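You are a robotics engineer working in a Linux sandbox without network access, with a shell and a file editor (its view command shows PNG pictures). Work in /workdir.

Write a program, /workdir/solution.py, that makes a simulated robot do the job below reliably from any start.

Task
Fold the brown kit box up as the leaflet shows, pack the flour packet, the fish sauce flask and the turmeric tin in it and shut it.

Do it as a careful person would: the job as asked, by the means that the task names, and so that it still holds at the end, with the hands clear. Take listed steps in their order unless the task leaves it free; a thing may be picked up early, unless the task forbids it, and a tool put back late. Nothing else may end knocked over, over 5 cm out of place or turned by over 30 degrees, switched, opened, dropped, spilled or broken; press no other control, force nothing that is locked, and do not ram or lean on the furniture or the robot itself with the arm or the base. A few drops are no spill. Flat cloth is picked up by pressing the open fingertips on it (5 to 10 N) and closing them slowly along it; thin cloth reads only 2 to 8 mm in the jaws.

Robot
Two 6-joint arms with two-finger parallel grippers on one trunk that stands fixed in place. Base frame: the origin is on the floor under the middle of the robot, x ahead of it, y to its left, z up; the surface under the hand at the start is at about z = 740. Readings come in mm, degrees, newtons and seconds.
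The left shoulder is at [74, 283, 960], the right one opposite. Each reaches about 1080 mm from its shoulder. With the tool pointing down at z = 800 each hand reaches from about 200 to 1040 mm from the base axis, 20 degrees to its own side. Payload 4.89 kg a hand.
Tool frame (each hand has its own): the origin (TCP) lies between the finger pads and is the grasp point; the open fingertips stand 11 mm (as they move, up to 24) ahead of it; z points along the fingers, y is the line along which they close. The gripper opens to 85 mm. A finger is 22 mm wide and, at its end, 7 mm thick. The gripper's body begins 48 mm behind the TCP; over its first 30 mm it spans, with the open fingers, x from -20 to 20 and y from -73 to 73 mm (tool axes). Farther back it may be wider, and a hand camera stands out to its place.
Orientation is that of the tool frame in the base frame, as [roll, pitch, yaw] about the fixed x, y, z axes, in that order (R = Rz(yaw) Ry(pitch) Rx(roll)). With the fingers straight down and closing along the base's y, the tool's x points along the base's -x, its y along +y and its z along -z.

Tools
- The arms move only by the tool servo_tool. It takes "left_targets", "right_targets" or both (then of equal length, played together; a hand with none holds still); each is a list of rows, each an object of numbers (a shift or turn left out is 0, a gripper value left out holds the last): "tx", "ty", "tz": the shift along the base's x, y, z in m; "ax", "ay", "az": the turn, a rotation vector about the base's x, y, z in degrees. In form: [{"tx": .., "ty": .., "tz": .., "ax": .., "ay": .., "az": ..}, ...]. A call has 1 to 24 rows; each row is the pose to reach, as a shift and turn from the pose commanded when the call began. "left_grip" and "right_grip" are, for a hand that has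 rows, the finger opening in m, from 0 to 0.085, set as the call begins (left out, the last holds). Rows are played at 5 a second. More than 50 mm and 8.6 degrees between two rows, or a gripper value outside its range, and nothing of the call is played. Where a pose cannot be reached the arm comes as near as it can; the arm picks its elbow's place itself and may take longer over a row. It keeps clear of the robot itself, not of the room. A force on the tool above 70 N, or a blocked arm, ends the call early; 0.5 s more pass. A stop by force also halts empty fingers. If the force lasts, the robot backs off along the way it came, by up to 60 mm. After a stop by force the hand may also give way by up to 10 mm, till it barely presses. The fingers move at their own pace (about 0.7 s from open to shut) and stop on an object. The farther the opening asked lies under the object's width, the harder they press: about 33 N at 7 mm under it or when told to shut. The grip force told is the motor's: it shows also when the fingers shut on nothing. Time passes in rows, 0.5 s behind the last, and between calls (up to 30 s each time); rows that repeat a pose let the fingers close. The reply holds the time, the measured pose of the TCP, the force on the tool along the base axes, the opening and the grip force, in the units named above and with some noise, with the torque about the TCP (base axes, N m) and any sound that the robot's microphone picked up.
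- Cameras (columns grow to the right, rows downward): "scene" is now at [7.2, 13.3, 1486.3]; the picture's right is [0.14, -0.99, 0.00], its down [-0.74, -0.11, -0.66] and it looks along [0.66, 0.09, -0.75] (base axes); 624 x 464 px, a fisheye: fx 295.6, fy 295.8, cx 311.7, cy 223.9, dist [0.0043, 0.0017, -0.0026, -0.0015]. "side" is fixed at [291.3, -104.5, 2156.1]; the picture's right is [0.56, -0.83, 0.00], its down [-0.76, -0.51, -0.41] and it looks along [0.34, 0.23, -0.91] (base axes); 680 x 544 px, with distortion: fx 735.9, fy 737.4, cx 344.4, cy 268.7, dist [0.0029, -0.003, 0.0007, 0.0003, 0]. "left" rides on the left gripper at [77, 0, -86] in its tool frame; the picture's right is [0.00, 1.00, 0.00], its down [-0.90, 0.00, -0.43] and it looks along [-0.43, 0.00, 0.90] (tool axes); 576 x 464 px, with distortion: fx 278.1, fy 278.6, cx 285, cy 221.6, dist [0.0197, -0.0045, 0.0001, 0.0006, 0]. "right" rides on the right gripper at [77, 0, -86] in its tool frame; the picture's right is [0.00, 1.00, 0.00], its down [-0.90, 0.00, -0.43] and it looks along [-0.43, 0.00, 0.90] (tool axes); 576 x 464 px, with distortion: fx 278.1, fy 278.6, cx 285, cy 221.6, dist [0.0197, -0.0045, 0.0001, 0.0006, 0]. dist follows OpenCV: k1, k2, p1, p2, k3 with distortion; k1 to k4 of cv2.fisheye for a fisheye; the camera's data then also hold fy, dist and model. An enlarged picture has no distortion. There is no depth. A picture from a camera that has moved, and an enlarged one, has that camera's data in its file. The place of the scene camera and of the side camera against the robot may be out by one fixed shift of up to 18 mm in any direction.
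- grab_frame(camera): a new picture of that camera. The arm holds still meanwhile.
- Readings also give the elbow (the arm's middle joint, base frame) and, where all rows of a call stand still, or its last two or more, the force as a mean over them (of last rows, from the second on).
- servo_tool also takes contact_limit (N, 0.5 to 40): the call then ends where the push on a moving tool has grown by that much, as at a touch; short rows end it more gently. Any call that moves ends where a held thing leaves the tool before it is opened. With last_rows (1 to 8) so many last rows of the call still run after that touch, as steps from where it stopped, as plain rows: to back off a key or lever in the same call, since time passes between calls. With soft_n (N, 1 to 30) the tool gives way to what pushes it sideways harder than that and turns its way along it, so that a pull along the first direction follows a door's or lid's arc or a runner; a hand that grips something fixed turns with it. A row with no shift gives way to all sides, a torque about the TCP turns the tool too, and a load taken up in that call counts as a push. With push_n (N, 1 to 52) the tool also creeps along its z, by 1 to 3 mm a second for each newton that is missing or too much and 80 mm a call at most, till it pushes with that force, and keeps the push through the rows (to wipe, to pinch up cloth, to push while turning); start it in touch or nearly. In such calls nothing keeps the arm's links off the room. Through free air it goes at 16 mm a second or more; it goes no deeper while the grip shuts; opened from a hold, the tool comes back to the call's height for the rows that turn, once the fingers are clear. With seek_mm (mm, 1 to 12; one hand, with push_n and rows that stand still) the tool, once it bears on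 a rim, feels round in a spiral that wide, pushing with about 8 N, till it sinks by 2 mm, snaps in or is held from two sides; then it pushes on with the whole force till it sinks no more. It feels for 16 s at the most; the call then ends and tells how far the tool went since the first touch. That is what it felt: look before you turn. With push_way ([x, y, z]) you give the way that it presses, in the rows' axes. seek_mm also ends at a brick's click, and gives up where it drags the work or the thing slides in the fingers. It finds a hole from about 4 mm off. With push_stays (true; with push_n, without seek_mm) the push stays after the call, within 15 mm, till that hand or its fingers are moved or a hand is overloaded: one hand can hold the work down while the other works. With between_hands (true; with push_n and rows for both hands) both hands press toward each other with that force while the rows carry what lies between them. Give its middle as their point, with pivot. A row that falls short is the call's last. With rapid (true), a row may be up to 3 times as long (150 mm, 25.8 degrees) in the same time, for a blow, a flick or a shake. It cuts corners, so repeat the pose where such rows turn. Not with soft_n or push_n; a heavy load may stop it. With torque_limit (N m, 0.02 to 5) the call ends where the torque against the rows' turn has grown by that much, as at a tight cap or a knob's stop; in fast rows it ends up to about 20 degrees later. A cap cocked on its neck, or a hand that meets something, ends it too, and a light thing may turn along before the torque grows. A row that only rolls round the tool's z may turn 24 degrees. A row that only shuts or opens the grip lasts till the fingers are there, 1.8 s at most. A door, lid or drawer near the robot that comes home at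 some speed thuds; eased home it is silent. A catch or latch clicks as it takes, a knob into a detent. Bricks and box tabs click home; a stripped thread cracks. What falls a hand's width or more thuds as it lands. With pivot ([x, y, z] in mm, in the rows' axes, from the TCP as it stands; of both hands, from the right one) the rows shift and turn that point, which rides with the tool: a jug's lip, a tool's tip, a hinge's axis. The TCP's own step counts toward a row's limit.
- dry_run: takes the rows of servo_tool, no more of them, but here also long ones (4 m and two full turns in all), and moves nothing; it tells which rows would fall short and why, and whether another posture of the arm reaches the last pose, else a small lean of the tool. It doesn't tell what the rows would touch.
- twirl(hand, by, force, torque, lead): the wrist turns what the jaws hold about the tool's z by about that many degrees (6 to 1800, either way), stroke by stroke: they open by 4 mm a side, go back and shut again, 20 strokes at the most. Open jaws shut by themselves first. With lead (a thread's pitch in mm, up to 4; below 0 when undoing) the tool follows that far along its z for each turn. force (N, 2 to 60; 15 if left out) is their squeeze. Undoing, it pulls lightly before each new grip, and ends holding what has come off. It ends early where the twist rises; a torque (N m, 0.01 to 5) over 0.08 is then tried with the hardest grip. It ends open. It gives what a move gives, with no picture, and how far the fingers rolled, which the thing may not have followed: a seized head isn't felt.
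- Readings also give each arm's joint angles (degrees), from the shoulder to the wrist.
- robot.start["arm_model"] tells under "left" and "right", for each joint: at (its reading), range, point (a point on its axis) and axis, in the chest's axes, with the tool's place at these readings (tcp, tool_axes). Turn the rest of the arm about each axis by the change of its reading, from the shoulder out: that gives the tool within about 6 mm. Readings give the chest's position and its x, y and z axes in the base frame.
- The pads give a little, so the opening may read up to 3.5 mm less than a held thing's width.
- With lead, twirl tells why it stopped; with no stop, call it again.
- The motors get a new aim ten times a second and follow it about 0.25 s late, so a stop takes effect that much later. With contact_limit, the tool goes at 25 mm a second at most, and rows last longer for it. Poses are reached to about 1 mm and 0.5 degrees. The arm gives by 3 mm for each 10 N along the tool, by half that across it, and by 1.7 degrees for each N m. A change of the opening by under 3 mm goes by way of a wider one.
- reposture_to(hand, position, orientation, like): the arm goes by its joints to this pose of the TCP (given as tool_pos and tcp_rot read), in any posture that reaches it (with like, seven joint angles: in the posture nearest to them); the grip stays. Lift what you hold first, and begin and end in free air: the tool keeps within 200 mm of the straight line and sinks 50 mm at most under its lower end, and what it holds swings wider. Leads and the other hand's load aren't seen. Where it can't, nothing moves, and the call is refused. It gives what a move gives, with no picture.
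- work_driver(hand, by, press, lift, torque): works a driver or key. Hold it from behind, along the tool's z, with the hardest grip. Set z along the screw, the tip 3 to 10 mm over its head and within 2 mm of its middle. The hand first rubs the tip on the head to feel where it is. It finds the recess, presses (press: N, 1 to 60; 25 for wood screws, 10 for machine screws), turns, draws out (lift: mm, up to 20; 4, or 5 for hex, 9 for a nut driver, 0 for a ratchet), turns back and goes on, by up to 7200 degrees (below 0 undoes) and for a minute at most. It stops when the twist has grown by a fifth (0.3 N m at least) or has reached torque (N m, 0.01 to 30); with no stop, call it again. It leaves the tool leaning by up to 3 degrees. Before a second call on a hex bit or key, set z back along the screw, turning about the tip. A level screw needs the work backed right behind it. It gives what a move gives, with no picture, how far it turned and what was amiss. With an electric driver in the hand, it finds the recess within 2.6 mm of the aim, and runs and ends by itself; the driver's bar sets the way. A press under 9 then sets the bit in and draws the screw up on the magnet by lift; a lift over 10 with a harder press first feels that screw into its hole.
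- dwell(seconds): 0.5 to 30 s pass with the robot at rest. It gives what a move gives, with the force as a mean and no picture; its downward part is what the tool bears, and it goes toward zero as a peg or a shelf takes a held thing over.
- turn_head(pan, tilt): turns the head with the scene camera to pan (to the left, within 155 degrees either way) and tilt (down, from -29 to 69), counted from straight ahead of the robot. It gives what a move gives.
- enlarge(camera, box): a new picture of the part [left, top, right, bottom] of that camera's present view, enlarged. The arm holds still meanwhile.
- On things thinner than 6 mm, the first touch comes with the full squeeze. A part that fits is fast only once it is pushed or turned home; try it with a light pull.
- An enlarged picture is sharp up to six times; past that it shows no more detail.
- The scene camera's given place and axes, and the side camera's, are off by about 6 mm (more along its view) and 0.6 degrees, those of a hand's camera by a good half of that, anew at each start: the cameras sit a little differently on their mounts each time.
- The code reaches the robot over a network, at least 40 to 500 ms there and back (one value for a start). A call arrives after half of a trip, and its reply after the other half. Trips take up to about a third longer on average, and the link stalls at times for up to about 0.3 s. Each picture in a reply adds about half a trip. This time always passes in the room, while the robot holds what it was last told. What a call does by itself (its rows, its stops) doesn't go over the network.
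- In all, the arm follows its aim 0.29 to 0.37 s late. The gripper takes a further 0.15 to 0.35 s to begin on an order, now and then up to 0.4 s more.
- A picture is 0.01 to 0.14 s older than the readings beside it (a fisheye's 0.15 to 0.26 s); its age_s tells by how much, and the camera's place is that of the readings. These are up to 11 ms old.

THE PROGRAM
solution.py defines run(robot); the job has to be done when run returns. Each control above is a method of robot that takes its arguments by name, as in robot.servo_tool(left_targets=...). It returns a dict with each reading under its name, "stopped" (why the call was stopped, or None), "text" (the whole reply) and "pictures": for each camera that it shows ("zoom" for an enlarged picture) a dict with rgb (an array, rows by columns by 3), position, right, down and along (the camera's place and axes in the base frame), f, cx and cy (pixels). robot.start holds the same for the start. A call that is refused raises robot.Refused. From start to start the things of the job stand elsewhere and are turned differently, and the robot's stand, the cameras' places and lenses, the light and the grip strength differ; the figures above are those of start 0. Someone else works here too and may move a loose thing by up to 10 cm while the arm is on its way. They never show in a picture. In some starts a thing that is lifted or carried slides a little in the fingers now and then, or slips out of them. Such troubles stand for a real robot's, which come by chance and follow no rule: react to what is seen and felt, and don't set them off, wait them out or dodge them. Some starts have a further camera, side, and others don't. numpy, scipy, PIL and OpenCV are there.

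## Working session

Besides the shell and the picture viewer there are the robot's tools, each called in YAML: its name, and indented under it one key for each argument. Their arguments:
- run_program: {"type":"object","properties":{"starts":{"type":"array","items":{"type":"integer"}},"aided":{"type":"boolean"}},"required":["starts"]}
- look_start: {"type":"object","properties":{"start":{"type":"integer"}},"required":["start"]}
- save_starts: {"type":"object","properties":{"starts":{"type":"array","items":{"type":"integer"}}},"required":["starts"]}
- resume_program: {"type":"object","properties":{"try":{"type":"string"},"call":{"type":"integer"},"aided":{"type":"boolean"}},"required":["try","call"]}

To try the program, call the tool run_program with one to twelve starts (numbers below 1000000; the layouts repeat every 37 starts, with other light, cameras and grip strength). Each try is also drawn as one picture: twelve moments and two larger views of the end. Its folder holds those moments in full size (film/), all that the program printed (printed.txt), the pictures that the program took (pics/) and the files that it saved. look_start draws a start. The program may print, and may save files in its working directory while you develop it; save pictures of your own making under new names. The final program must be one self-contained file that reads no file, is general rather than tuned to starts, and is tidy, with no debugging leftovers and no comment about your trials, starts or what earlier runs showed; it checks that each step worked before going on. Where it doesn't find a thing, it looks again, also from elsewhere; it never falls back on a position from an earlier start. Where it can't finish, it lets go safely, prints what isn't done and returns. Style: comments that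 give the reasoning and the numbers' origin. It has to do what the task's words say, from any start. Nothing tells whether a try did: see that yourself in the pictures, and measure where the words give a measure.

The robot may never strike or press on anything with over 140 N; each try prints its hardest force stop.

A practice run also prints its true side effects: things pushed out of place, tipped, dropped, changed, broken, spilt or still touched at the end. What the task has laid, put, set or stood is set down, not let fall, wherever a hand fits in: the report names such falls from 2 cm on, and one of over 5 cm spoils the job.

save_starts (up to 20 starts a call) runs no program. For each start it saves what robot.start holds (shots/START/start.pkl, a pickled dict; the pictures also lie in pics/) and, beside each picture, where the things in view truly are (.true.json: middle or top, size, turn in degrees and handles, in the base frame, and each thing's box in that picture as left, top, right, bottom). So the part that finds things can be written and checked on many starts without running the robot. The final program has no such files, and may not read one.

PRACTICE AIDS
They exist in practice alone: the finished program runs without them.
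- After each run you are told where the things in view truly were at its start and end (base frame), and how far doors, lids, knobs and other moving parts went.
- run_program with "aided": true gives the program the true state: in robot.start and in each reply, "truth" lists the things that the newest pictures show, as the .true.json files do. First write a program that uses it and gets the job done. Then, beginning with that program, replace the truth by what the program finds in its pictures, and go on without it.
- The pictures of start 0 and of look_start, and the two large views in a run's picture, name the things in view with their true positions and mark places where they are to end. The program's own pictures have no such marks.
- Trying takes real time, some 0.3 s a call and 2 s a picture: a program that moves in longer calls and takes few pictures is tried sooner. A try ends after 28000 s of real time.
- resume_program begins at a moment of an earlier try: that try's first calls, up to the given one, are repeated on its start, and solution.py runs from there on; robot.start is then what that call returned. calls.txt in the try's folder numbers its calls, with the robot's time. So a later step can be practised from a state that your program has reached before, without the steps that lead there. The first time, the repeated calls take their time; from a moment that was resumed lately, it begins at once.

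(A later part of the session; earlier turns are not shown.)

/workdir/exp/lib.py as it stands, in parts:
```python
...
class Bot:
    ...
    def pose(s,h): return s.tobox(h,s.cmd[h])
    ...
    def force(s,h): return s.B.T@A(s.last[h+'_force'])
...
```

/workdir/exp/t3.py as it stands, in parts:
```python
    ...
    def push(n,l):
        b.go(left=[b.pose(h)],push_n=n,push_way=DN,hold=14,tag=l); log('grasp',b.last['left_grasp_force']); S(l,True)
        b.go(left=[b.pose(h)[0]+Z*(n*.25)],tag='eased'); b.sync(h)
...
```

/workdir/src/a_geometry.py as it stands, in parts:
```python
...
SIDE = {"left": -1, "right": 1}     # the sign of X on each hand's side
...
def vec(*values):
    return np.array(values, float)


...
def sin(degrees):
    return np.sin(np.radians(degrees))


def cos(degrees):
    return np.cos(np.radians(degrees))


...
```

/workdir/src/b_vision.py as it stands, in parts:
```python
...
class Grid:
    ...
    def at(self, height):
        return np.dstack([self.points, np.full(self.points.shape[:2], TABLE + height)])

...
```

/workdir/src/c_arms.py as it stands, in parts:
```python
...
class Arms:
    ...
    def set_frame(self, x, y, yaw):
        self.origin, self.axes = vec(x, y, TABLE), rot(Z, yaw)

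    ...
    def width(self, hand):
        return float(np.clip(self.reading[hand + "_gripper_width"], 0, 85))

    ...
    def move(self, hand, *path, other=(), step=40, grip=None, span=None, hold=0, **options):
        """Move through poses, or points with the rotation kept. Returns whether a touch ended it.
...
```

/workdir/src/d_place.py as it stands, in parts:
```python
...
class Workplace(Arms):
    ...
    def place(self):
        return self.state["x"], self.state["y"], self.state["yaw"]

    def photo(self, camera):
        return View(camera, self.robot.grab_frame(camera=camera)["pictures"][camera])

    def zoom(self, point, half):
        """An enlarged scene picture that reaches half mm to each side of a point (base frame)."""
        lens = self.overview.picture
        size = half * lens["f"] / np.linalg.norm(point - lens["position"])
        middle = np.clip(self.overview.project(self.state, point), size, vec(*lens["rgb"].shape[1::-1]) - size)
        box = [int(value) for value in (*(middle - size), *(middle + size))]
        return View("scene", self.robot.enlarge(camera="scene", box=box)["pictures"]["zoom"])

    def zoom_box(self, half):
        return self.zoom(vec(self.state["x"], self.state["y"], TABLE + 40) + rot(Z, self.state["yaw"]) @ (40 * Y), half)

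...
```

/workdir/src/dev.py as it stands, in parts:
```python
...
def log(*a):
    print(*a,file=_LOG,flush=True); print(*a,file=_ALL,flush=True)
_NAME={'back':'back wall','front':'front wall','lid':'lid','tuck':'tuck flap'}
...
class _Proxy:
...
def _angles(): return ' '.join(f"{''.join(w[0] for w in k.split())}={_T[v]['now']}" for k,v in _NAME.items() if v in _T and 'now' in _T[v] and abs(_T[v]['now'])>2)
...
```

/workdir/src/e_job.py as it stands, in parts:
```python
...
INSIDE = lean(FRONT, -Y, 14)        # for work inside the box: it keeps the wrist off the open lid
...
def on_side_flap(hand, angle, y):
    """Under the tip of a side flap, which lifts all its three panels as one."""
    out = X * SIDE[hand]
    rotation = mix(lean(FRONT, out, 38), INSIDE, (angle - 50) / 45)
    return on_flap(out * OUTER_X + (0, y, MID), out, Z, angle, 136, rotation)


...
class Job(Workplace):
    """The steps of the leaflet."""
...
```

```bash
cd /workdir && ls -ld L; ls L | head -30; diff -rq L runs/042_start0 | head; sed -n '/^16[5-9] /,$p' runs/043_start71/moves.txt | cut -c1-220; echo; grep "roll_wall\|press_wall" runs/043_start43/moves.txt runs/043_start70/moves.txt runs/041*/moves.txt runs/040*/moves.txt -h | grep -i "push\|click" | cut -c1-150
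```

```text
drwxr-xr-x 2 agent agent 4096 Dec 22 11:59 L
043_start71
Only in L: 043_start71
Only in runs/042_start0: calls.txt
Only in runs/042_start0: film.png
Only in runs/042_start0: log.txt
Only in runs/042_start0: moves.txt
Only in runs/042_start0: printed.txt
Only in runs/042_start0: solution.py
165 t441 hold_back_wall_upright<fold_left_wall r [ 91.5  35.1 116.6] F[-0.5  0.2  0.7] w43.9 
166 t442 hold_back_wall_upright<fold_left_wall r [91.5 36.8 48.6] F[-0.1  0.5  0.9] w43.9 
167 t445 hold_back_wall_upright<fold_left_wall r [91.  36.3 46.2] F[-0.8 -0.4  0.3] w2.9 
168 t447 push<hold_back_wall_upright r [90.7 36.6 45.3] F[ 1.2 -2.   7.9] w2.9 
169 t449 push<hold_back_wall_upright r [90.7 21.7 33.7] F[-1.1 -2.7  9.6] w2.9 
170 enlarge {'camera': 'scene', 'box': [203, 123, 367, 288]} zoom<zoom_box
  track@170 hold_back_wall_upright<fold_left_wall n267 x681.9 y82.1 yaw-91.8 err[-0.1 -0.9  0.2] back=88.3(88.1) left outer=33.3(33.4)
171 t455 fold_left_wall l [-102.7    8.7  137.5] F[-0.6 -0.6  0.2] w0.1 
172 t457 roll_wall<fold_left_wall l [-147.4    4.4  133.3] F[-0.7 -0.  -0.4] w76.3 
173 t459 roll_wall<fold_left_wall l [-77.1   3.3  98.4] F[-1.3  0.4  1.2] w77.5 
174 t461 roll_wall<fold_left_wall l [-77.5   3.4  38.4] F[-0.1 -0.8  1.7] w77.5 
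175 t463 roll_wall<fold_left_wall l [-84.4   4.4  23.4] F[1.3 0.2 2.4] w46.5 
176 t466 roll_wall<fold_left_wall l [-85.5   4.3  20.1] F[10.5  4.   1.6] w26.0 
177 t468 roll_wall<fold_left_wall l [-88.5   4.2  21.2] F[2.  2.1 4.4] w18.8 
178 t469 roll_wall<fold_left_wall l [-88.7   4.   21.2] F[0.6 1.9 5.3] w18.5 
179 t473 push<roll_wall l [-88.7   4.9   9.4] F[ 0.1 -5.5 47.6] w16.3 
180 t476 push<roll_wall l [-88.9   5.1   9.4] F[-0.8 -4.8 49.4] w15.7 
181 t478 roll_wall<fold_left_wall l [-89.    4.2   9.4] F[ 2.3  1.3 16.2] w17.6 
182 t480 press_wall_top<roll_wall l [-90.2   0.8  88.8] F[ 0.4 -0.4 -0.5] w17.6 
183 t481 press_wall_top<roll_wall l [-87.9  -0.3  84.3] F[-0.2 -0.3  1.2] w0.0 
184 t483 press_wall_top<roll_wall l [-88.3   0.3  80.1] F[0.6 0.3 0.7] w0.0 stopped in row 5 (left hand): touch
185 t487 push<press_wall_top l [-86.7   0.9  76.1] F[ 3.9 -6.7 39. ] w0.0 
186 t489 press_wall_top<roll_wall l [-92.    2.   89.5] F[0.2 0.2 0.8] w0.0 
187 t491 grip<press_wall_top l [-92.    1.8  89.3] F[ 0.1 -0.1  0.2] w29.8 
188 t493 press_wall_top<roll_wall l [-92.3   7.5  58.9] F[-4.2 10.2 20. ] w69.1 
189 t495 grip<let_go l [-89.3   2.8  58.1] F[-0.8 -9.  30. ] w85.0 
190 t496 withdraw<let_go l [-89.7 -13.4 111. ] F[ 0.  -0.4  0. ] w85.0 
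191 t498 let_go l [-90.6 -14.3 300. ] F[-1.1  0.4 -0.8] w85.0 
192 t500 grip<let_go r [90.9 20.5 24.8] F[-0.1 -0.3 -0.1] w22.6 
193 t502 withdraw<let_go r [90.6 -7.4 89.7] F[-0.3  0.6  0.2] w22.6 
194 t504 let_go r [ 90.9  -7.1 299.9] F[-0.1 -0.6  0.6] w22.6 

144 t378 push<roll_wall l [-91.4   5.2   7.1] F[-4.9 -5.6 47.6] w9.6 heard: click, click
170 t427 push<roll_wall r [89.8  4.6  6.7] F[ 4.8 -6.1 47.2] w9.3 heard: click, click
192 t537 push<roll_wall l [-90.8   3.9   7.3] F[ 0.3 -2.1  3. ] w9.3 heard: click, click stopped in row 8 (left hand): the held thing left the tool
193 t540 push<roll_wall l [-90.8   5.3   7. ] F[-9.5 -5.9 47.1] w9.4 
218 t592 push<roll_wall r [91.2  4.   7.4] F[ 3.4 -3.4  5.8] w9.7 heard: click, click stopped in row 7 (right hand): the held thing left the tool
219 t594 push<roll_wall r [90.9  4.6  7.3] F[ 5.9 -7.9 47.8] w9.7 
192 t491 push<roll_wall l [-89.9   5.5   7.4] F[-5.4 -5.  48.6] w9.9 heard: click, click
213 t536 push<roll_wall r [91.3  4.9  7.2] F[ 8.2 -7.8 46.2] w9.3 heard: click, click
190 t529 push<roll_wall l [-91.4   4.9   7.3] F[-0.1 -0.3  5.1] w9.4 heard: click, click stopped in row 14 (left hand): the held thing left the tool
191 t530 push<roll_wall l [-90.7   4.3  12.8] F[-2.4  0.2 -2.9] w10.2 
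192 t534 push<roll_wall l [-91.1   5.6   7.1] F[-8.3 -8.1 46.8] w9.0 
216 t585 push<roll_wall r [90.8  5.2  7. ] F[ 4.9 -6.6 48. ] w9.7 heard: click, click
```

View /workdir/runs/043_start71/film.png

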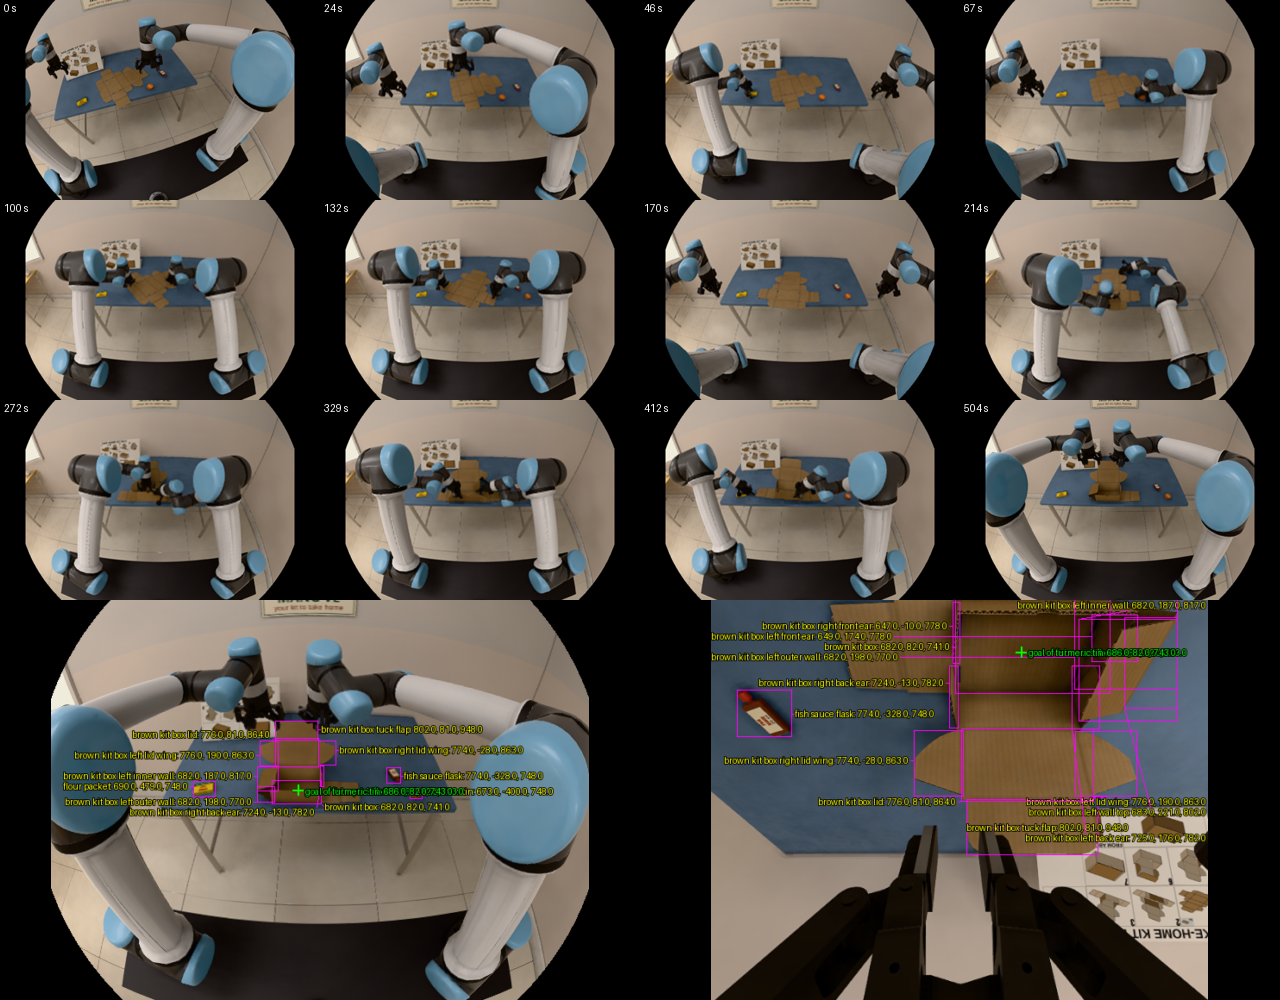

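```bash
cd /workdir && rm L/043_start71 && rmdir L; for r in runs/035* runs/040* runs/041* runs/043_start43 runs/043_start70; do echo $r; grep "roll_wall" $r/moves.txt | grep -v "^ " | awk 'NR>=4 && NR<=8 || NR>=13' | grep -v "w7[0-9]" | sed 's/roll_wall<fold_[a-z_]*//; s/  */ /g; s/stopped in.*left the tool/LEFT/' | cut -c1-110; done; grep -n "^17[6-9]\|^180" runs/043_start71/calls.txt | cut -c1-250
```

```text
runs/035_start3
170 t446 l [-84.4 4.8 22.5] F[4.1 0.7 0.9] w46.8 
171 t449 l [-87. 4.7 18.4] F[3. 2.4 0.7] w24.4 LEFT
172 t450 l [-88.4 5. 18.6] F[4.3 0.9 0. ] w25.1 
173 t452 l [-89.9 4.4 18.9] F[0.5 1.3 0.1] w15.3 
174 t454 l [-91.5 4.4 18.8] F[-2.5 0.7 -0.1] w11.3 
191 t492 r [84. 4. 23.3] F[-1.7 0.1 1.2] w46.0 
192 t494 r [84.4 3.8 21.3] F[-0.7 -0.3 1.4] w26.5 LEFT
193 t495 r [85.2 3.9 21.5] F[-2.6 -0.3 1. ] w26.5 LEFT
194 t496 r [85.2 3.8 21.6] F[-3.9 0.8 0.6] w26.5 LEFT
195 t498 r [85.1 3.7 21.5] F[-3.2 1.2 0.8] w26.1 LEFT
196 t499 r [85.1 4. 21.5] F[-3.4 1.2 1.5] w26.1 LEFT
197 t500 r [85.4 3.7 21.5] F[-4.3 0.4 1.4] w25.7 LEFT
198 t501 r [86.6 4. 21.1] F[-10.8 -0.1 3.2] w27.1 
199 t504 r [89.1 4.1 21.7] F[-4.1 0.8 4.9] w19.2 
200 t505 r [91.6 4.3 21.8] F[0.4 0.6 3.8] w10.8 
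201 t509 push<roll_wall r [90.7 5.3 7.1] F[ 4.5 -6.3 46.5] w9.4 heard: click, click
202 t511 r [90.8 4.5 7.3] F[ 0.9 -0.8 14.2] w17.9 
runs/040_start18
185 t517 l [-84.8 3.5 22.6] F[1.1 1.2 0.9] w46.7 
186 t519 l [-86.9 4.9 19.6] F[2.6 0.7 0.3] w24.8 LEFT
187 t521 l [-89.4 4.5 19.2] F[5.5 1.6 0.1] w25.1 
188 t523 l [-90.7 3.3 19.6] F[-1. 0.9 -0.7] w14.2 
189 t524 l [-91.8 4.6 18.9] F[-3.5 -0.3 0.6] w9.9 
208 t569 r [84.6 3.6 23. ] F[-1. 0.4 0.6] w46.8 
209 t571 r [85.2 3.3 20.9] F[-2. 0.2 1.7] w26.6 LEFT
210 t573 r [85.4 3.3 21.1] F[-3.9 -0.2 1.2] w26.1 LEFT
211 t574 r [85.4 3.4 21.1] F[-2.3 1. 1.3] w25.6 LEFT
212 t576 r [85.6 3.4 21.1] F[-3.2 0.2 0.6] w25.5 LEFT
213 t576 r [87.4 3.7 20.4] F[-8.8 -0.5 2. ] w26.2 
214 t579 r [89.8 4.4 21. ] F[-1.4 0.5 5.5] w16.7 
215 t581 r [91.5 4.6 20.4] F[1. 0.9 5.1] w9.2 
216 t585 push<roll_wall r [90.8 5.2 7. ] F[ 4.9 -6.6 48. ] w9.7 heard: click, click
217 t586 r [90.4 5. 7.3] F[ 1.2 -1.7 17.2] w17.9 
runs/041_start47
186 t479 l [-84.9 5. 22.7] F[0.9 0.9 1.1] w46.5 
187 t481 l [-85.5 6.7 21.2] F[3.4 1.1 0.9] w25.1 LEFT
188 t482 l [-86.1 5.7 21.4] F[3.6 1.2 1.5] w24.1 LEFT
189 t483 l [-87.7 5.8 21. ] F[9.5 3.9 1.8] w25.4 
190 t485 l [-90.1 5.4 21.2] F[2.3 2.1 4.1] w13.9 
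208 t524 r [85. 3.7 22.8] F[-0.9 0.1 0.3] w46.8 
209 t527 r [86.2 3.4 20.3] F[-2.4 1.4 0.8] w25.1 LEFT
210 t528 r [87.4 4. 20.1] F[-8.8 0.6 2.7] w25.1 
211 t531 r [91. 4.4 20.8] F[ 0.1 -0.2 5.7] w14.7 
212 t533 r [92.1 4.5 20.9] F[4.4 0.3 6.4] w9.3 
213 t536 push<roll_wall r [91.3 4.9 7.2] F[ 8.2 -7.8 46.2] w9.3 heard: click, click
214 t538 r [91. 4.2 7.4] F[ 0.4 -0.1 11.4] w17.6 
runs/043_start43
139 t367 l [-84.1 4.4 23.2] F[0.5 0.1 2.1] w46.5 
140 t369 l [-86.5 4.8 20.3] F[2.4 2.3 1.3] w26.0 LEFT
141 t370 l [-86.8 5.2 20.2] F[9.6 3.5 0.8] w26.0 
142 t372 l [-90.6 4.7 21.1] F[0.4 0.9 4.5] w15.7 
143 t374 l [-92.1 4.7 21. ] F[-2.8 -0.4 5.6] w9.6 
160 t409 r [84.1 3.9 23.2] F[-0.7 -0.2 1.5] w46.1 
161 t411 r [84.6 4.7 21.4] F[-2.7 0.3 1.3] w26.6 LEFT
162 t412 r [84.6 4.5 21.5] F[-3.2 1.1 0.6] w26.6 LEFT
163 t414 r [84.7 4.4 21.6] F[-2.1 0.9 0.8] w26.2 LEFT
164 t415 r [84.6 4.4 21.4] F[-2.5 1.3 2.1] w26.2 LEFT
165 t416 r [84.7 4.2 21.8] F[-3. -0.2 0.1] w26.2 LEFT
166 t418 r [85.9 3.8 21.3] F[-2.5 0.3 0.5] w24.4 LEFT
167 t418 r [86.8 4. 21. ] F[-8.5 -1.4 4.7] w25.8 
168 t421 r [89.4 4. 21.2] F[-1.8 -0.1 3.7] w15.5 
169 t423 r [90.9 4.4 20.7] F[2.1 0.2 4.5] w9.5 
170 t427 push<roll_wall r [89.8 4.6 6.7] F[ 4.8 -6.1 47.2] w9.3 heard: click, click
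171 t428 r [89.3 4.6 7.2] F[ 1.8 -2.8 17.5] w18.2 
runs/043_start70
187 t526 l [-85.1 3.5 23.2] F[1.3 1.3 1.6] w46.5 
188 t528 l [-86.9 5.7 20.9] F[2.9 1. 1.1] w26.2 LEFT
189 t529 l [-87.1 5.2 20.4] F[9.3 4.2 1.1] w26.2 
190 t532 l [-91. 5.6 21.6] F[-2.8 1.3 6.2] w14.2 
191 t535 l [-91.2 4.4 21.3] F[-2.8 1.8 4.4] w9.3 
209 t574 r [84.7 3.2 23.3] F[-1.1 -0.4 1.4] w46.6 
210 t577 r [85.4 3.5 21.6] F[-2.6 0.6 0.5] w26.2 LEFT
211 t578 r [85.4 3.8 21.6] F[-2.2 0.3 1.7] w26.2 LEFT
212 t580 r [85.4 3.8 21.5] F[-3.4 0.9 1.8] w26.0 LEFT
213 t581 r [85.4 4. 21.5] F[-2.7 0.5 1.1] w25.5 LEFT
214 t583 r [86.5 3.9 21.7] F[-3.7 0.6 1.8] w24.0 LEFT
215 t584 r [88. 3.9 19.3] F[-8.2 0.8 1. ] w26.0 
216 t588 r [90.5 4.1 20.1] F[-1. -0.6 2.6] w14.9 
217 t590 r [91.5 3.9 20.1] F[1.8 0.7 2. ] w9.7 
218 t592 push<roll_wall r [91.2 4. 7.4] F[ 3.4 -3.4 5.8] w9.7 heard: click, click LEFT
219 t594 push<roll_wall r [90.9 4.6 7.3] F[ 5.9 -7.9 47.8] w9.7 
220 t596 r [89.5 4.3 7.3] F[ 6.7 -1.6 14. ] w18.0 
176:176 465.6 s servo_tool
177:177 467.8 s servo_tool
178:178 469.4 s servo_tool
179:179 472.9 s servo_tool
180:180 476.5 s servo_tool
```

```bash
cd /workdir && ls tools exp; cat rep; wc -l tools/*.py exp/*.py; cat exp/r2.py | head -60
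```

```text
exp:
e1.py
e2.py
e3.py
e4.py
e5.py
e6.py
e7.py
f1.py
f2.py
f3.py
f4.py
lib.py
p.py
p2.py
p3.py
r.py
r2.py
r3.py
scan.py
scan2.py
t1.py
t2.py
t3.py
t4.py
t5.py
t6.py

tools:
edges.json
gd.py
gt.py
kin.py
mock.py
mock2.py
mont.py
peek.py
rect.py
replica.py
scansum.py
sheet.py
summ.py
tv1.py
tv2.py
tv3.py
#!/bin/sh
cat /workdir/exp/lib.py "$@" > /tmp/rep_sol.py && python3 /workdir/tools/replica.py ${START:-0} /tmp/rep_sol.py 2>&1 | tail -5; cat /tmp/rep/log.txt
    33 tools/gd.py
    14 tools/gt.py
    21 tools/kin.py
    41 tools/mock.py
    70 tools/mock2.py
    10 tools/mont.py
    20 tools/peek.py
    24 tools/rect.py
   256 tools/replica.py
     8 tools/scansum.py
     9 tools/sheet.py
    10 tools/summ.py
    29 tools/tv1.py
    21 tools/tv2.py
    18 tools/tv3.py
    38 exp/e1.py
    29 exp/e2.py
    27 exp/e3.py
    31 exp/e4.py
    31 exp/e5.py
     4 exp/e6.py
    11 exp/e7.py
    16 exp/f1.py
    17 exp/f2.py
    18 exp/f3.py
    17 exp/f4.py
   122 exp/lib.py
   115 exp/p.py
    28 exp/p2.py
    87 exp/p3.py
     2 exp/r.py
     2 exp/r2.py
    12 exp/r3.py
    17 exp/scan.py
    14 exp/scan2.py
    16 exp/t1.py
    13 exp/t2.py
    11 exp/t3.py
     8 exp/t4.py
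     9 exp/t5.py
    15 exp/t6.py
  1294 total
def run(robot):
    b=Bot(robot); b.setbox(); b.hide=('ear','outer','inner','top'); b.snap(label='start',half=220,at=(0,10,100)); shut(b,'right')
```

```bash
cd /workdir && for r in runs/035* runs/040* runs/041* runs/043_start43 runs/043_start70 runs/043_start71; do echo $r $(grep "push<hold_" $r/moves.txt | grep -o "w[0-9.]*$\|w[0-9.]* $" | tr -d '\n') $(grep "lower_in\|[0-9] pack [lr]" $r/moves.txt | grep -o " w[0-9.]*" | head -2| tr -d '\n'); done; sed -n 1,140p tools/replica.py | cut -c1-230
```

```text
runs/035_start3 w3.2 w3.3 w2.8 w2.8 w3.1 w36.0 w36.0
runs/040_start18 w3.0 w2.9 w2.5 w3.3 w3.1 w35.8 w35.8
runs/041_start47 w2.9 w3.2 w2.7 w2.7 w3.5 w35.9 w35.9
runs/043_start43 w3.4 w2.7 w2.8 w2.8 w3.0 w36.1 w36.1
runs/043_start70 w3.2 w3.4 w3.2 w2.8 w3.2 w35.9 w35.9
runs/043_start71 w3.5 w3.0 w2.9 w2.9
"""My own rough MuJoCo stand-in, from my measurements, to design motions offline. usage: replica.py [start] [script] ; env RES=name resumes a saved state"""
import sys,os,pickle,json,glob,runpy,numpy as np,mujoco as mj,cv2,time
from scipy.spatial.transform import Rotation as Rot
from scipy.spatial import ConvexHull
sys.path.insert(0,'/workdir/tools')
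from kin import Kin
A=np.array
MU=float(os.environ.get('MU',0.4))
def cr(a,b): return A([a[1]*b[2]-a[2]*b[1],a[2]*b[0]-a[0]*b[2],a[0]*b[1]-a[1]*b[0]])
def mir(P,sx=1,sy=1): return [(x*sx,y*sy) for x,y in P]
def rect(x0,x1,y0,y1): return [(x0,y0),(x1,y0),(x1,y1),(x0,y1)]
EAR=[(90.5,59.7),(138.5,59.7),(142.8,64.5),(142.8,111.8),(118.2,126.1),(90.5,127.7)]
WING=[(82.5,132.7),(93.5,134.1),(103.4,137.8),(113.9,144.1),(123.8,152.4),(136.6,166.4),(146.4,180),(146.4,211),(82.5,234)]
TUCK=[(77.3,240.5),(77.3,287),(74,296),(67,303.5),(57,307)]
PAN={'':(None,None,None,[rect(-91.5,91.5,-55,55)],0)}
PAN['front wall']=('',(0,-56.5),(-1,0),[rect(-90,90,-129.8,-57)],186)
PAN['back wall']=('',(0,56.5),(1,0),[rect(-90,90,57,129.8)],186)
PAN['lid']=('back wall',(0,130),(1,0),[rect(-82.5,82.5,130.5,240)],164)
PAN['tuck']=('lid',(0,240),(1,0),[TUCK+mir(TUCK,-1)],155)
for n,sx in(('left',-1),('right',1)):
    ax=(0,-sx)
    PAN[n+' front ear']=('front wall',(90*sx,0),ax,[mir(EAR,sx,-1)],68)
    PAN[n+' back ear']=('back wall',(90*sx,0),ax,[mir(EAR,sx)],68)
    PAN[n+' outer wall']=('',(93.5*sx,0),ax,[mir(rect(94,166.7,-58,58),sx)],116)
    PAN[n+' wall top']=(n+' outer wall',(166.7*sx,0),ax,[mir(rect(167.2,172.8,-54.3,54.3),sx)],109)
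    PAN[n+' inner wall']=(n+' wall top',(173.2*sx,0),ax,[mir([(173.7,-54),(244.3,-51),(244.3,51),(173.7,54)],sx)],108)
    PAN[n+' lid wing']=('lid',(82*sx,0),ax,[mir(WING,sx)],101)
def link(w):
    s=(37-(85-w)/2)/57.5; a=np.arcsin(37/57.5)-np.arcsin(s); dz=57.5*np.sqrt(1-s*s)-44
    kn=A([30.6+31.5*np.cos(a)+4.1*np.sin(a),54.9+31.5*np.sin(a)-4.1*np.cos(a)-138.4])
    return dz,kn
def f(v): return ' '.join('%.6g'%x for x in np.ravel(v))
def build(T):
    assets=[];n=[0]
    def mesh(V,**k):
        n[0]+=1; assets.append(f'<mesh name="m{n[0]}" vertex="{f(A(V)/1000)}"/>')
        return f'<geom type="mesh" mesh="m{n[0]}" '+' '.join(f'{a}="{b}"' for a,b in k.items())+'/>'
    def pan(name):
        par,piv,ax,polys,L=PAN[name]
        if par is None:
            b=T['brown kit box']; s=f'<body name="box" pos="{b["centre"][0]/1e3} {b["centre"][1]/1e3} .7415" euler="0 0 {b["yaw"]}"><freejoint/>'
        else: s=f'<body name="{name}"><joint name="{name}" pos="{piv[0]/1e3} {piv[1]/1e3} 0" axis="{ax[0]} {ax[1]} 0" damping="{L*1.5e-5}" armature="2e-5"/>'
        for P in polys: s+=mesh([(x,y,z) for x,y in P for z in(-1.5,1.5)],density=160,rgba='.75 .57 .33 1',friction=MU,contype=1,conaffinity=7)
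        return s+''.join(pan(c) for c in PAN if PAN[c][0]==name)+'</body>'
    W=pan('')
    for nm,m,col in(('flour packet',.05,'.9 .8 .1 1'),('fish sauce flask',.04,'.5 .1 .1 1'),('turmeric tin',.03,'.9 .4 .1 1')):
        t=T[nm]; sx,sy,sz=A(t['size'])/2
        P=rect(-sx,sx,-sy,sy) if 'tin' not in nm else [(sx*np.cos(a),sx*np.sin(a)) for a in np.arange(16)*np.pi/8]
        W+=f'<body name="{nm}" pos="{t["centre"][0]/1e3} {t["centre"][1]/1e3} {.74+sz/1e3}" euler="0 0 {t["yaw"]}"><freejoint/>'+mesh([(x,y,z) for x,y in P for z in(-sz,sz)],mass=m,rgba=col,friction=.5,contype=1,conaffinity=7)+'</
    eq='';act=''
    for h,ct in(('left',2),('right',4)):
        k=dict(contype=ct,conaffinity=0,friction=.4,mass=1e-4,rgba='.25 .25 .25 1')
        kk=' '.join(f'{a}="{b}"' for a,b in k.items())
        circ=lambda r,z:[(r*np.cos(a),r*np.sin(a),z) for a in np.arange(12)*np.pi/6]
        box=lambda x0,x1,y,z0,z1:[(a,b,c) for a in(x0,x1) for b in(-y,y) for c in(z0,z1)]
        W+=f'<body name="{h}_m" mocap="true"/><body name="{h}" gravcomp="1"><freejoint name="{h}"/><inertial pos="0 0 0" mass="2" diaginertia=".02 .02 .02"/><site name="{h}"/>'
        W+=mesh(box(-15,15,18,-64,-65)+box(-22,22,40,-78,-90)+circ(38,-104)+circ(42,-142),name=h+'_base',**k)+mesh(circ(40,-142)+circ(42,-290),name=h+'_wrist',**k)
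        Rc=A([[0,-.9,-.43],[1,0,0],[0,-.43,.9]])
        W+=mesh([A([77,0,-86])+Rc@A(p) for p in box(-21,21,12,-30,0)],name=h+'_cam',**k)+mesh([(77,y,-110) for y in(-7,7)]+[(85,y,-112) for y in(-7,7)]+[(35,y,z) for y in(-7,7) for z in(-128,-138)],name=h+'_bracket',**k)+mesh(box(
        for s in(1,-1):
            W+=f'<geom name="{h}_spring{s}" type="box" size=".0195 .005 .029" {kk}/><geom name="{h}_coupler{s}" type="box" size=".0115 .0065 .029" {kk}/><geom name="{h}_driver{s}" type="box" size=".006 .0065 .02" {kk}/>'
            W+=f'<body name="{h}{s}" gravcomp="1"><joint name="{h}{s}" type="slide" axis="0 {s} 0" damping="60" armature=".3"/><joint name="{h}z{s}" type="slide" axis="0 0 1" stiffness="100000" damping="400" armature=".5"/>'
            W+=mesh([(x,s*y,z) for x in(-11,11) for y in(0,3) for z in(11,-26)],name=f'{h}_pad{s}',**dict(k,friction=.9,rgba='.7 .7 .7 1'))
            W+=mesh([(x,s*y,z+11) for x in(-11,11) for y,z in((1,-1.7),(7,-1.7),(10,-15),(11,-34),(1,-34))],name=f'{h}_back{s}',**k)
            W+=mesh([(x,s*y,z+11) for x in(-13.5,13.5) for y,z in((2,-38),(11,-32),(30,-46),(31,-55),(2,-50))],name=f'{h}_foll{s}',**k)+'</body>'
            act+=f'<position name="{h}{s}" joint="{h}{s}" kp="9000" forcerange="-33 33"/>'
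        W+='</body>'
        eq+=f'<weld body1="{h}_m" body2="{h}" solref="-2500 -100" solimp=".5 .5 .001" torquescale="1.6"/><joint joint1="{h}1" joint2="{h}-1"/>'
    return f'''<mujoco><option timestep=".0025" tolerance="1e-6" iterations="30" integrator="implicitfast" cone="elliptic" impratio="60"><flag multiccd="enable"/></option><default><geom solref=".005 1" solimp=".95 .99 .0005"/></de
<worldbody><geom name="table" type="box" size=".4 .9 .015" pos=".949 0 .725" friction=".35" rgba=".25 .4 .55 1" contype="1" conaffinity="7"/>{W}</worldbody><equality>{eq}</equality><actuator>{act}</actuator></mujoco>'''
class Refused(Exception): pass
class Sim:
    Refused=Refused; replica=True
    def __init__(s,n=0):
        s.start=pickle.load(open(f'/workdir/shots/{n}/start.pkl','rb')); T={}
        for g in glob.glob(f'/workdir/shots/{n}/pics/*.true.json'):
            for t in json.load(open(g))['things']: T[t['name']]=t
        if 'BOX' in os.environ: x,y,a=eval(os.environ['BOX']); T['brown kit box'].update(centre=[x,y,741],yaw=a)
        s.T=T; s.m=m=mj.MjModel.from_xml_string(build(T)); s.d=d=mj.MjData(m)
        s.K={h:Kin(s.start['arm_model'][h]) for h in('left','right')}
        s.names=[k for k in PAN if k]; s.ja=A([m.joint(k).qposadr[0] for k in s.names]); s.jid=A([m.joint(k).id for k in s.names]); s.M0=A([PAN[k][4] for k in s.names])*.2/186
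        S=s.S=dict(hi=np.zeros(len(s.names)),lo=np.zeros(len(s.names)),q={h:s.K[h].at.copy() for h in s.K},cmd={},aim={},w={},wt={},stay={},latch={},n=0)
        for h in s.K:
            S['cmd'][h]=S['aim'][h]=(A(s.start[h+'_tool_pos']),Rot.from_euler('xyz',s.start[h+'_tcp_rot'],degrees=True)); S['w'][h]=S['wt'][h]=85.
            a=m.joint(h).qposadr[0]; d.qpos[a:a+3]=S['cmd'][h][0]/1e3; d.qpos[a+3:a+7]=S['cmd'][h][1].as_quat(scalar_first=True)
            for k in(1,-1): d.joint(f'{h}{k}').qpos=.0425
        s.hand={h:[g for g in range(m.ngeom) if m.geom(g).name.startswith(h+'_')] for h in s.K}; s.gh={g:h for h in s.K for g in s.hand[h]}
        s.bb=d.body('box'); s.inner=[(k,sx,d.body(k+' inner wall')) for k,sx in(('left',-1),('right',1))]
        s.seen={}; s.snd=[]; s.faces={}; s.warn=set(); s.peak=0
        s.tick(5); s.start.update(s.reply()); s.start['truth']=s.truth()
    def save(s,name,extra=None):
        st=np.zeros(mj.mj_stateSize(s.m,mj.mjtState.mjSTATE_INTEGRATION)); mj.mj_getState(s.m,s.d,st,mj.mjtState.mjSTATE_INTEGRATION); pickle.dump((st,s.S,extra),open(f'/tmp/st_{name}.pkl','wb'))
    def load(s,name):
        st,s.S,extra=pickle.load(open(f'/tmp/st_{name}.pkl','rb')); mj.mj_setState(s.m,s.d,st,mj.mjtState.mjSTATE_INTEGRATION)
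        for k in s.S.get('frozen',{}):
            s.inner=[]
            if 'ear' in k or 'inner' in k or 'top' in k: s.m.geom_conaffinity[s.m.body(k).geomadr[0]]=6 if 'ear' in k else 7; s.m.geom_contype[s.m.body(k).geomadr[0]]=0
        s.tick(1); s.start.update(s.reply()); s.start['truth']=s.truth(); return extra
    def force(s,h):
        F=np.zeros(3);M=np.zeros(3); o=np.zeros(6); d=s.d; p=d.body(h).xpos
        for i in range(d.ncon):
            c=d.contact[i]
            for g,og,sg in((c.geom2,c.geom1,1),(c.geom1,c.geom2,-1)):
                if s.gh.get(g)==h:
                    mj.mj_contactForce(s.m,d,i,o); v=sg*(c.frame.reshape(3,3).T@o[:3]); F+=v; M+=cr(c.pos-p,v)
                    k=(s.m.geom(g).name.rstrip('-1').replace('left_','L').replace('right_','R'),s.m.body(s.m.geom_bodyid[og]).name)
                    if o[0]>.05: s.seen[k]=max(s.seen.get(k,0),o[0])
        s.peak=max(s.peak,np.linalg.norm(F))
        return F,M
    def tick(s,n=1):
        m,d,S=s.m,s.d,s.S
        for _ in range(n):  # 20 ms
            th=np.degrees(d.qpos[s.ja]); S['hi']=np.maximum(S['hi'],th); S['lo']=np.minimum(S['lo'],th)
            S.setdefault('cr',np.zeros(len(th))); S['cr']+=np.maximum(0,.085*th-S['cr'])*.02/8*(th>S['hi']-10)
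            rest=.53*(np.maximum(0,S['hi']-3)+np.minimum(0,S['lo']+12))+S['cr']; span=np.maximum(np.maximum(S['hi']-rest,rest-S['lo']*0-rest),8); span=np.maximum(span,np.abs(th-rest))
            m.jnt_stiffness[s.jid]=s.M0*(1+.2*np.exp(-((S['hi']-18)/20)**2))/np.radians(span); m.qpos_spring[s.ja]=np.radians(rest)
            for k,a in S.get('frozen',{}).items(): j=m.joint(k); m.jnt_stiffness[j.id]=4; m.qpos_spring[j.qposadr[0]]=np.radians(a)
            for i,h in enumerate(s.K):
                if h in S['stay']:
                    way,N=S['stay'][h]; p,R=S['aim'][h]; e=N+s.force(h)[0]@way; p=p+way*np.clip(e*1.5,-25,25)*.02; S['aim'][h]=(p,R); S['cmd'][h]=(p,R)
                S['w'][h]+=np.clip(S['wt'][h]-S['w'][h],-2.4,2.4); w=np.clip(d.joint(h+'1').qpos[0]*2e3,0,85); dz,kn=link(w)
                for k in(1,-1):
                    d.actuator(f'{h}{k}').ctrl=S['w'][h]/2e3; m.qpos_spring[m.joint(f'{h}z{k}').qposadr[0]]=dz/1e3
                    for nm,a,b in(('spring',A([13.2,-77.5]),A([w/2+7.6,dz-33.5])),('coupler',kn,A([w/2+25.6,dz-40])),('driver',A([30.6,-83.5]),kn)):
                        g=m.geom(f'{h}_{nm}{k}'); c=(a+b)/2e3; g.pos=[0,k*c[0],c[1]]; t=-np.arctan2(k*(b-a)[0],(b-a)[1]); g.quat=[np.cos(t/2),np.sin(t/2),0,0]; m.geom_sameframe[g.id]=0
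            for j in range(4):
                for i,h in enumerate(s.K):
                    p,R=S['aim'][h]; q=R.as_quat(scalar_first=True)
                    if d.time==0: d.mocap_pos[i]=p/1e3; d.mocap_quat[i]=q
                    if q@d.mocap_quat[i]<0: q=-q
                    d.mocap_pos[i]+=(p/1e3-d.mocap_pos[i])*.08; q=d.mocap_quat[i]+(q-d.mocap_quat[i])*.08; d.mocap_quat[i]=q/np.linalg.norm(q)
                f0=s.bb; s.lf={}
                for k,sx,b in s.inner:
                    if S['hi'][s.names.index(k+' inner wall')]<30: continue
                    R0=f0.xmat.reshape(3,3); tip=b.xpos+b.xmat.reshape(3,3)@A([.2445*sx,0,0]); e=(R0.T@(tip-f0.xpos))*1e3-[87*sx,0,1.9]
                    if k not in S['latch'] and abs(e[0])<1.5 and abs(e[2])<2: S['latch'][k]=1; s.snd.append('sound: click')
                    if k in S['latch']:
                        F=-R0@np.clip(e*[1,0,1],-8,8)*.35; d.xfrc_applied[b.id]=np.r_[F,cr(tip-b.xipos,F)]; s.lf[k]=np.r_[-F,cr(tip-f0.xipos,-F)]
                    else: d.xfrc_applied[b.id]=0
                d.xfrc_applied[f0.id]=sum(s.lf.values()) if s.lf else 0
```

```bash
cd /workdir && cat xp && cat > exp/glib.py <<'EOF'
def begin(robot):
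    r=_Proxy(robot); j=Job(r); j.overview=j.photo('scene'); j.zoom(vec(680,80,780),200); b=_T['box']
    j.state.update(x=b['centre'][0],y=b['centre'][1],yaw=b['yaw']); j.set_frame(*j.place()); log('box',j.place(),_angles()); return j
def show(j,tag,hand='left',look=True):
    if look: j.zoom_box(200)
    g=lambda p:_T.get(_NAME[p],{}).get('now')
    log(tag,f"w{j.width(hand):.1f} G{j.reading[hand+'_grasp_force']:.0f}",j.pose(hand,True)[0],'F',j.force(hand),*([f"{p[:3]}{g(hand+' '+p)}" for p in('outer','top','inner')]+[f"b{g('back')} f{g('front')}"] if look else []),'CLICK' if j.clicked else '')
def over(j,hand='left'):
    s=SIDE[hand]; at=lambda x,z,opening=0:(vec((x+opening/2)*s,4,z),INSIDE)
    j.move(hand,*[on_side_flap(hand,angle,8) for angle in range(30,91,10)],step=20,hold=1)
    j.move(hand,at(108,134,76),grip=76,hold=3)
    j.move(hand,*[at(91+58*cos(a)+8*sin(a),77+58*sin(a)-2*cos(a),76) for a in range(100,161,10)],step=12)
    j.move(hand,at(36,80,76),at(40,38,76),step=10)
    j.move(hand,*4*[at(78,27)],at(85,23),grip=46,step=6)
    return at
EOF
cat > exp/g1.py <<'EOF'
def run(robot):
    j=begin(robot); j.pushing.add('right'); h='left'; at=over(j); show(j,'46')
    j.move(h,*4*[at(85,20)],at(90.5,19),grip=24,step=6); show(j,'24')
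    j.move(h,at(90.5,19),grip=12,hold=4); show(j,'12')
    j.move(h,at(90.5,19),grip=7,hold=3); show(j,'7')
    for i in range(3):
        if j.width(h)<11.5: break
        j.move(h,at(90.5,19),grip=j.width(h)+4,hold=3); show(j,'open')
        j.move(h,at(90.5,19),grip=0,span=10,hold=4); show(j,'shut')
    j.move(h,at(90.5,19),grip=7,hold=3); show(j,'7')
    j.push(h,48,hold=14,stays=False); show(j,'push')
EOF
cat exp/glib.py exp/g1.py > /tmp/x.py; ./xp /tmp/x.py
```

```text
#!/bin/sh
cd /workdir; ./build dev >/dev/null; cat $1 >> solution.py; python3 -m py_compile solution.py
```

resume_program:
  try: "043_start71"
  call: 170
  aided: true

```text
start 71: the program ran to its end; ended at 488 s after 32 calls; force stops 1, the hardest at 70 N; side effects: kit is still touched; kit left side is still touched; picture: runs/044_start71/film.png
truly, at the start (base frame, mm): brown kit box middle [784.0, 107.0, 741.0], turned -163.0 degrees; flour packet middle [690.0, 385.0, 748.0], turned 105.0 degrees; brown kit box inside top [785.0, 103.0, 743.0], turned -163.0 degrees; fish sauce flask middle [774.0, -328.0, 748.0], turned -162.0 degrees; turmeric tin middle [661.0, -181.0, 748.0], turned 26.0 degrees; brown kit box right lid wing middle [732.0, -100.0, 741.0], turned to 0.0 degrees (shut 90.0, open 0.0); brown kit box right inner wall middle [584.0, 48.0, 741.0], turned to -0.0 degrees (shut 90.0, open 0.0); brown kit box right back ear middle [700.0, -13.0, 741.0], turned to 0.0 degrees (shut 90.0, open 0.0); brown kit box right wall top middle [621.0, 59.0, 741.0], turned to 0.0 degrees (shut 90.0, open 0.0); brown kit box right outer wall middle [659.0, 70.0, 741.0], turned to -0.0 degrees (shut 90.0, open 0.0); brown kit box front wall middle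 [758.0, 196.0, 741.0], turned to 0.0 degrees (shut 90.0, open 0.0); brown kit box right front ear middle [648.0, 162.0, 741.0], turned to -0.0 degrees (shut 90.0, open 0.0); brown kit box left front ear middle [868.0, 228.0, 741.0], turned to -0.0 degrees (shut 90.0, open 0.0); brown kit box lid middle [837.0, -70.0, 741.0], turned to -0.0 degrees (shut 90.0, open 0.0); brown kit box back wall middle [811.0, 18.0, 741.0], turned to -0.0 degrees (shut 90.0, open 0.0); brown kit box tuck flap middle [862.0, -154.0, 741.0], turned to -0.0 degrees (shut 90.0, open 0.0)
truly, at the end (base frame, mm): brown kit box middle [718.0, 21.0, 741.0], turned -134.0 degrees; flour packet middle [690.0, 479.0, 748.0], turned 104.0 degrees; brown kit box inside top [721.0, 18.0, 743.0], turned -134.0 degrees; fish sauce flask middle [774.0, -328.0, 748.0], turned -162.0 degrees; turmeric tin middle [673.0, -400.0, 748.0], turned 26.0 degrees; brown kit box left outer wall middle [809.0, 114.0, 742.0], turned to 0.1 degrees (shut 90.0, open 0.0); brown kit box right outer wall middle [627.0, -72.0, 742.0], turned to 0.0 degrees (shut 90.0, open 0.0); brown kit box left wall top middle [837.0, 142.0, 742.0], turned to -0.0 degrees (shut 90.0, open 0.0); brown kit box right front ear middle [572.0, 3.0, 742.0], turned to 0.1 degrees (shut 90.0, open 0.0); brown kit box left front ear middle [733.0, 167.0, 742.0], turned to 0.2 degrees (shut 90.0, open 0.0); brown kit box front wall middle [652.0, 86.0, 742.0], turned to 0.1 degrees (shut 90.0, open 0.0); brown kit box left back ear middle [864.0, 39.0, 742.0], turned to 0.3 degrees (shut 90.0, open 0.0); brown kit box right wall top middle [599.0, -100.0, 742.0], turned to 0.8 degrees (shut 90.0, open 0.0); brown kit box left inner wall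 middle [864.0, 170.0, 742.0], turned to -0.1 degrees (shut 90.0, open 0.0); brown kit box right back ear middle [703.0, -125.0, 742.0], turned to 0.6 degrees (shut 90.0, open 0.0); brown kit box back wall middle [785.0, -44.0, 741.0], turned to 0.0 degrees (shut 90.0, open 0.0)
truly, parts that move: brown kit box right lid wing turns from 90 (shut) to 0 (open) degrees: 0 at the start, 0 to 1.2 on the way, 1.1 at the end; brown kit box right inner wall turns from 90 (shut) to 0 (open) degrees: -0 at the start, -0 to 1.2 on the way, 0.9 at the end; brown kit box right back ear turns from 90 (shut) to 0 (open) degrees: 0 at the start, 0 to 0.7 on the way, 0.6 at the end; brown kit box right wall top turns from 90 (shut) to 0 (open) degrees: 0 at the start, 0 to 1.4 on the way, 0.8 at the end; brown kit box right outer wall turns from 90 (shut) to 0 (open) degrees: -0 at the start, -0 to 2.7 on the way, 0 at the end; brown kit box front wall turns from 90 (shut) to 0 (open) degrees: 0 at the start, -4.9 to 0.1 on the way, 0.1 at the end; brown kit box right front ear turns from 90 (shut) to 0 (open) degrees: -0 at the start, -0.3 to 0.3 on the way, 0.1 at the end; brown kit box left front ear turns from 90 (shut) to 0 (open) degrees: -0 at the start, -2.8 to 0.2 on the way, 0.2 at the end
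```

```bash
cd /workdir; ./brief
```

```text
/workdir/runs/044_start71
box (718.0, 21.0, -134.0) 
3 t452 over l [-215.7 -11.2 60.2] F[0.4 0.2 -0.4] w0.3 left hand out of reach, approached as far as the arm can: row 12 (row 12: joint 3 at its end (1 is at the shoulder)
4 t453 over l [-214.2 -10.8 60.3] F[-0.6 0.2 0.] w0.3 left hand out of reach, approached as far as the arm can: row 1 (row 1: joint 3 at its end (1 is at the shoulder); s
5 t454 over l [-213.3 -10.6 61.8] F[-1.1 -0.8 -0.1] w0.3 left hand out of reach, approached as far as the arm can: row 1 (row 1: joint 3 at its end (1 is at the shoulder)
6 t455 over l [-212.1 -9.5 63.1] F[-0.5 -0.5 0.6] w0.3 left hand out of reach, approached as far as the arm can: row 1 (row 1: joint 3 at its end (1 is at the shoulder); 
7 t456 over l [-210.9 -8.8 64.3] F[-0.1 0.2 0.6] w0.3 left hand out of reach, approached as far as the arm can: row 1 (row 1: joint 3 at its end (1 is at the shoulder); s
8 t457 over l [-209. -8.6 66.7] F[-0.3 0.5 0.] w0.3 left hand out of reach, approached as far as the arm can: row 1 (row 1: joint 3 at its end (1 is at the shoulder); sho
9 t458 over l [-208. -7.9 66.7] F[0.4 0.8 0.1] w0.3 left hand out of reach, approached as far as the arm can: row 1 (row 1: joint 3 at its end (1 is at the shoulder); sho
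10 t459 over l [-207.3 -7.4 68.1] F[-0.3 0.4 0.2] w0.3 left hand out of reach, approached as far as the arm can: row 1 (row 1: joint 3 at its end (1 is at the shoulder); 
11 t460 over l [-205.6 -6.2 71.2] F[-0.7 0.6 1.2] w0.3 left hand out of reach, approached as far as the arm can: row 1 (row 1: joint 3 at its end (1 is at the shoulder); 
12 t461 over l [-203.3 -5.7 73.3] F[-0.1 -0.3 0.7] w0.3 left hand out of reach, approached as far as the arm can: row 1 (row 1: joint 3 at its end (1 is at the shoulder);
13 t462 over l [-201.6 -4.6 75.3] F[0. 0.3 0.7] w0.3 left hand out of reach, approached as far as the arm can: row 1 (row 1: joint 3 at its end (1 is at the shoulder); sh
14 t463 over l [-199.6 -4.1 77.7] F[0.1 0.4 -1.6] w0.3 left hand out of reach, approached as far as the arm can: row 1 (row 1: joint 3 at its end (1 is at the shoulder); 
15 t464 over l [-195.3 -2.7 82.7] F[-1.4 -0.4 0.4] w0.3 left hand out of reach, approached as far as the arm can: row 1 (row 1: joint 3 at its end (1 is at the shoulder);
16 t465 over l [-194.5 -2.2 84.7] F[-0.1 -0.6 -0.1] w0.3 left hand out of reach, approached as far as the arm can: row 1 (row 1: joint 3 at its end (1 is at the shoulder)
46 w46.6 G0 [-86.2 4.2 23.2] F [0.7 0.4 -0.5] out0.2 top-0.2 inn-0.3 b-0.0 f0.1 
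24 w23.4 G0 [-91.8 3.9 19.2] F [-0.2 0.2 0.6] out0.2 top-0.2 inn-0.3 b-0.0 f0.1 
12 w11.8 G0 [-91.6 4. 19.] F [0.4 0.1 0.] out0.2 top-0.2 inn-0.3 b-0.0 f0.1 
7 w6.3 G0 [-90.3 4.3 19.1] F [0.3 1.1 0.6] out0.2 top-0.2 inn-0.3 b-0.0 f0.1 
7 w6.3 G0 [-90.3 4.3 19.1] F [-0.6 0.1 0.1] out0.2 top-0.2 inn-0.3 b-0.0 f0.1 
push w8.2 G3 [-91. 4.3 4.4] F [6.3 -11.6 47.7] out0.1 top-0.0 inn-0.1 b0.0 f0.1 
```

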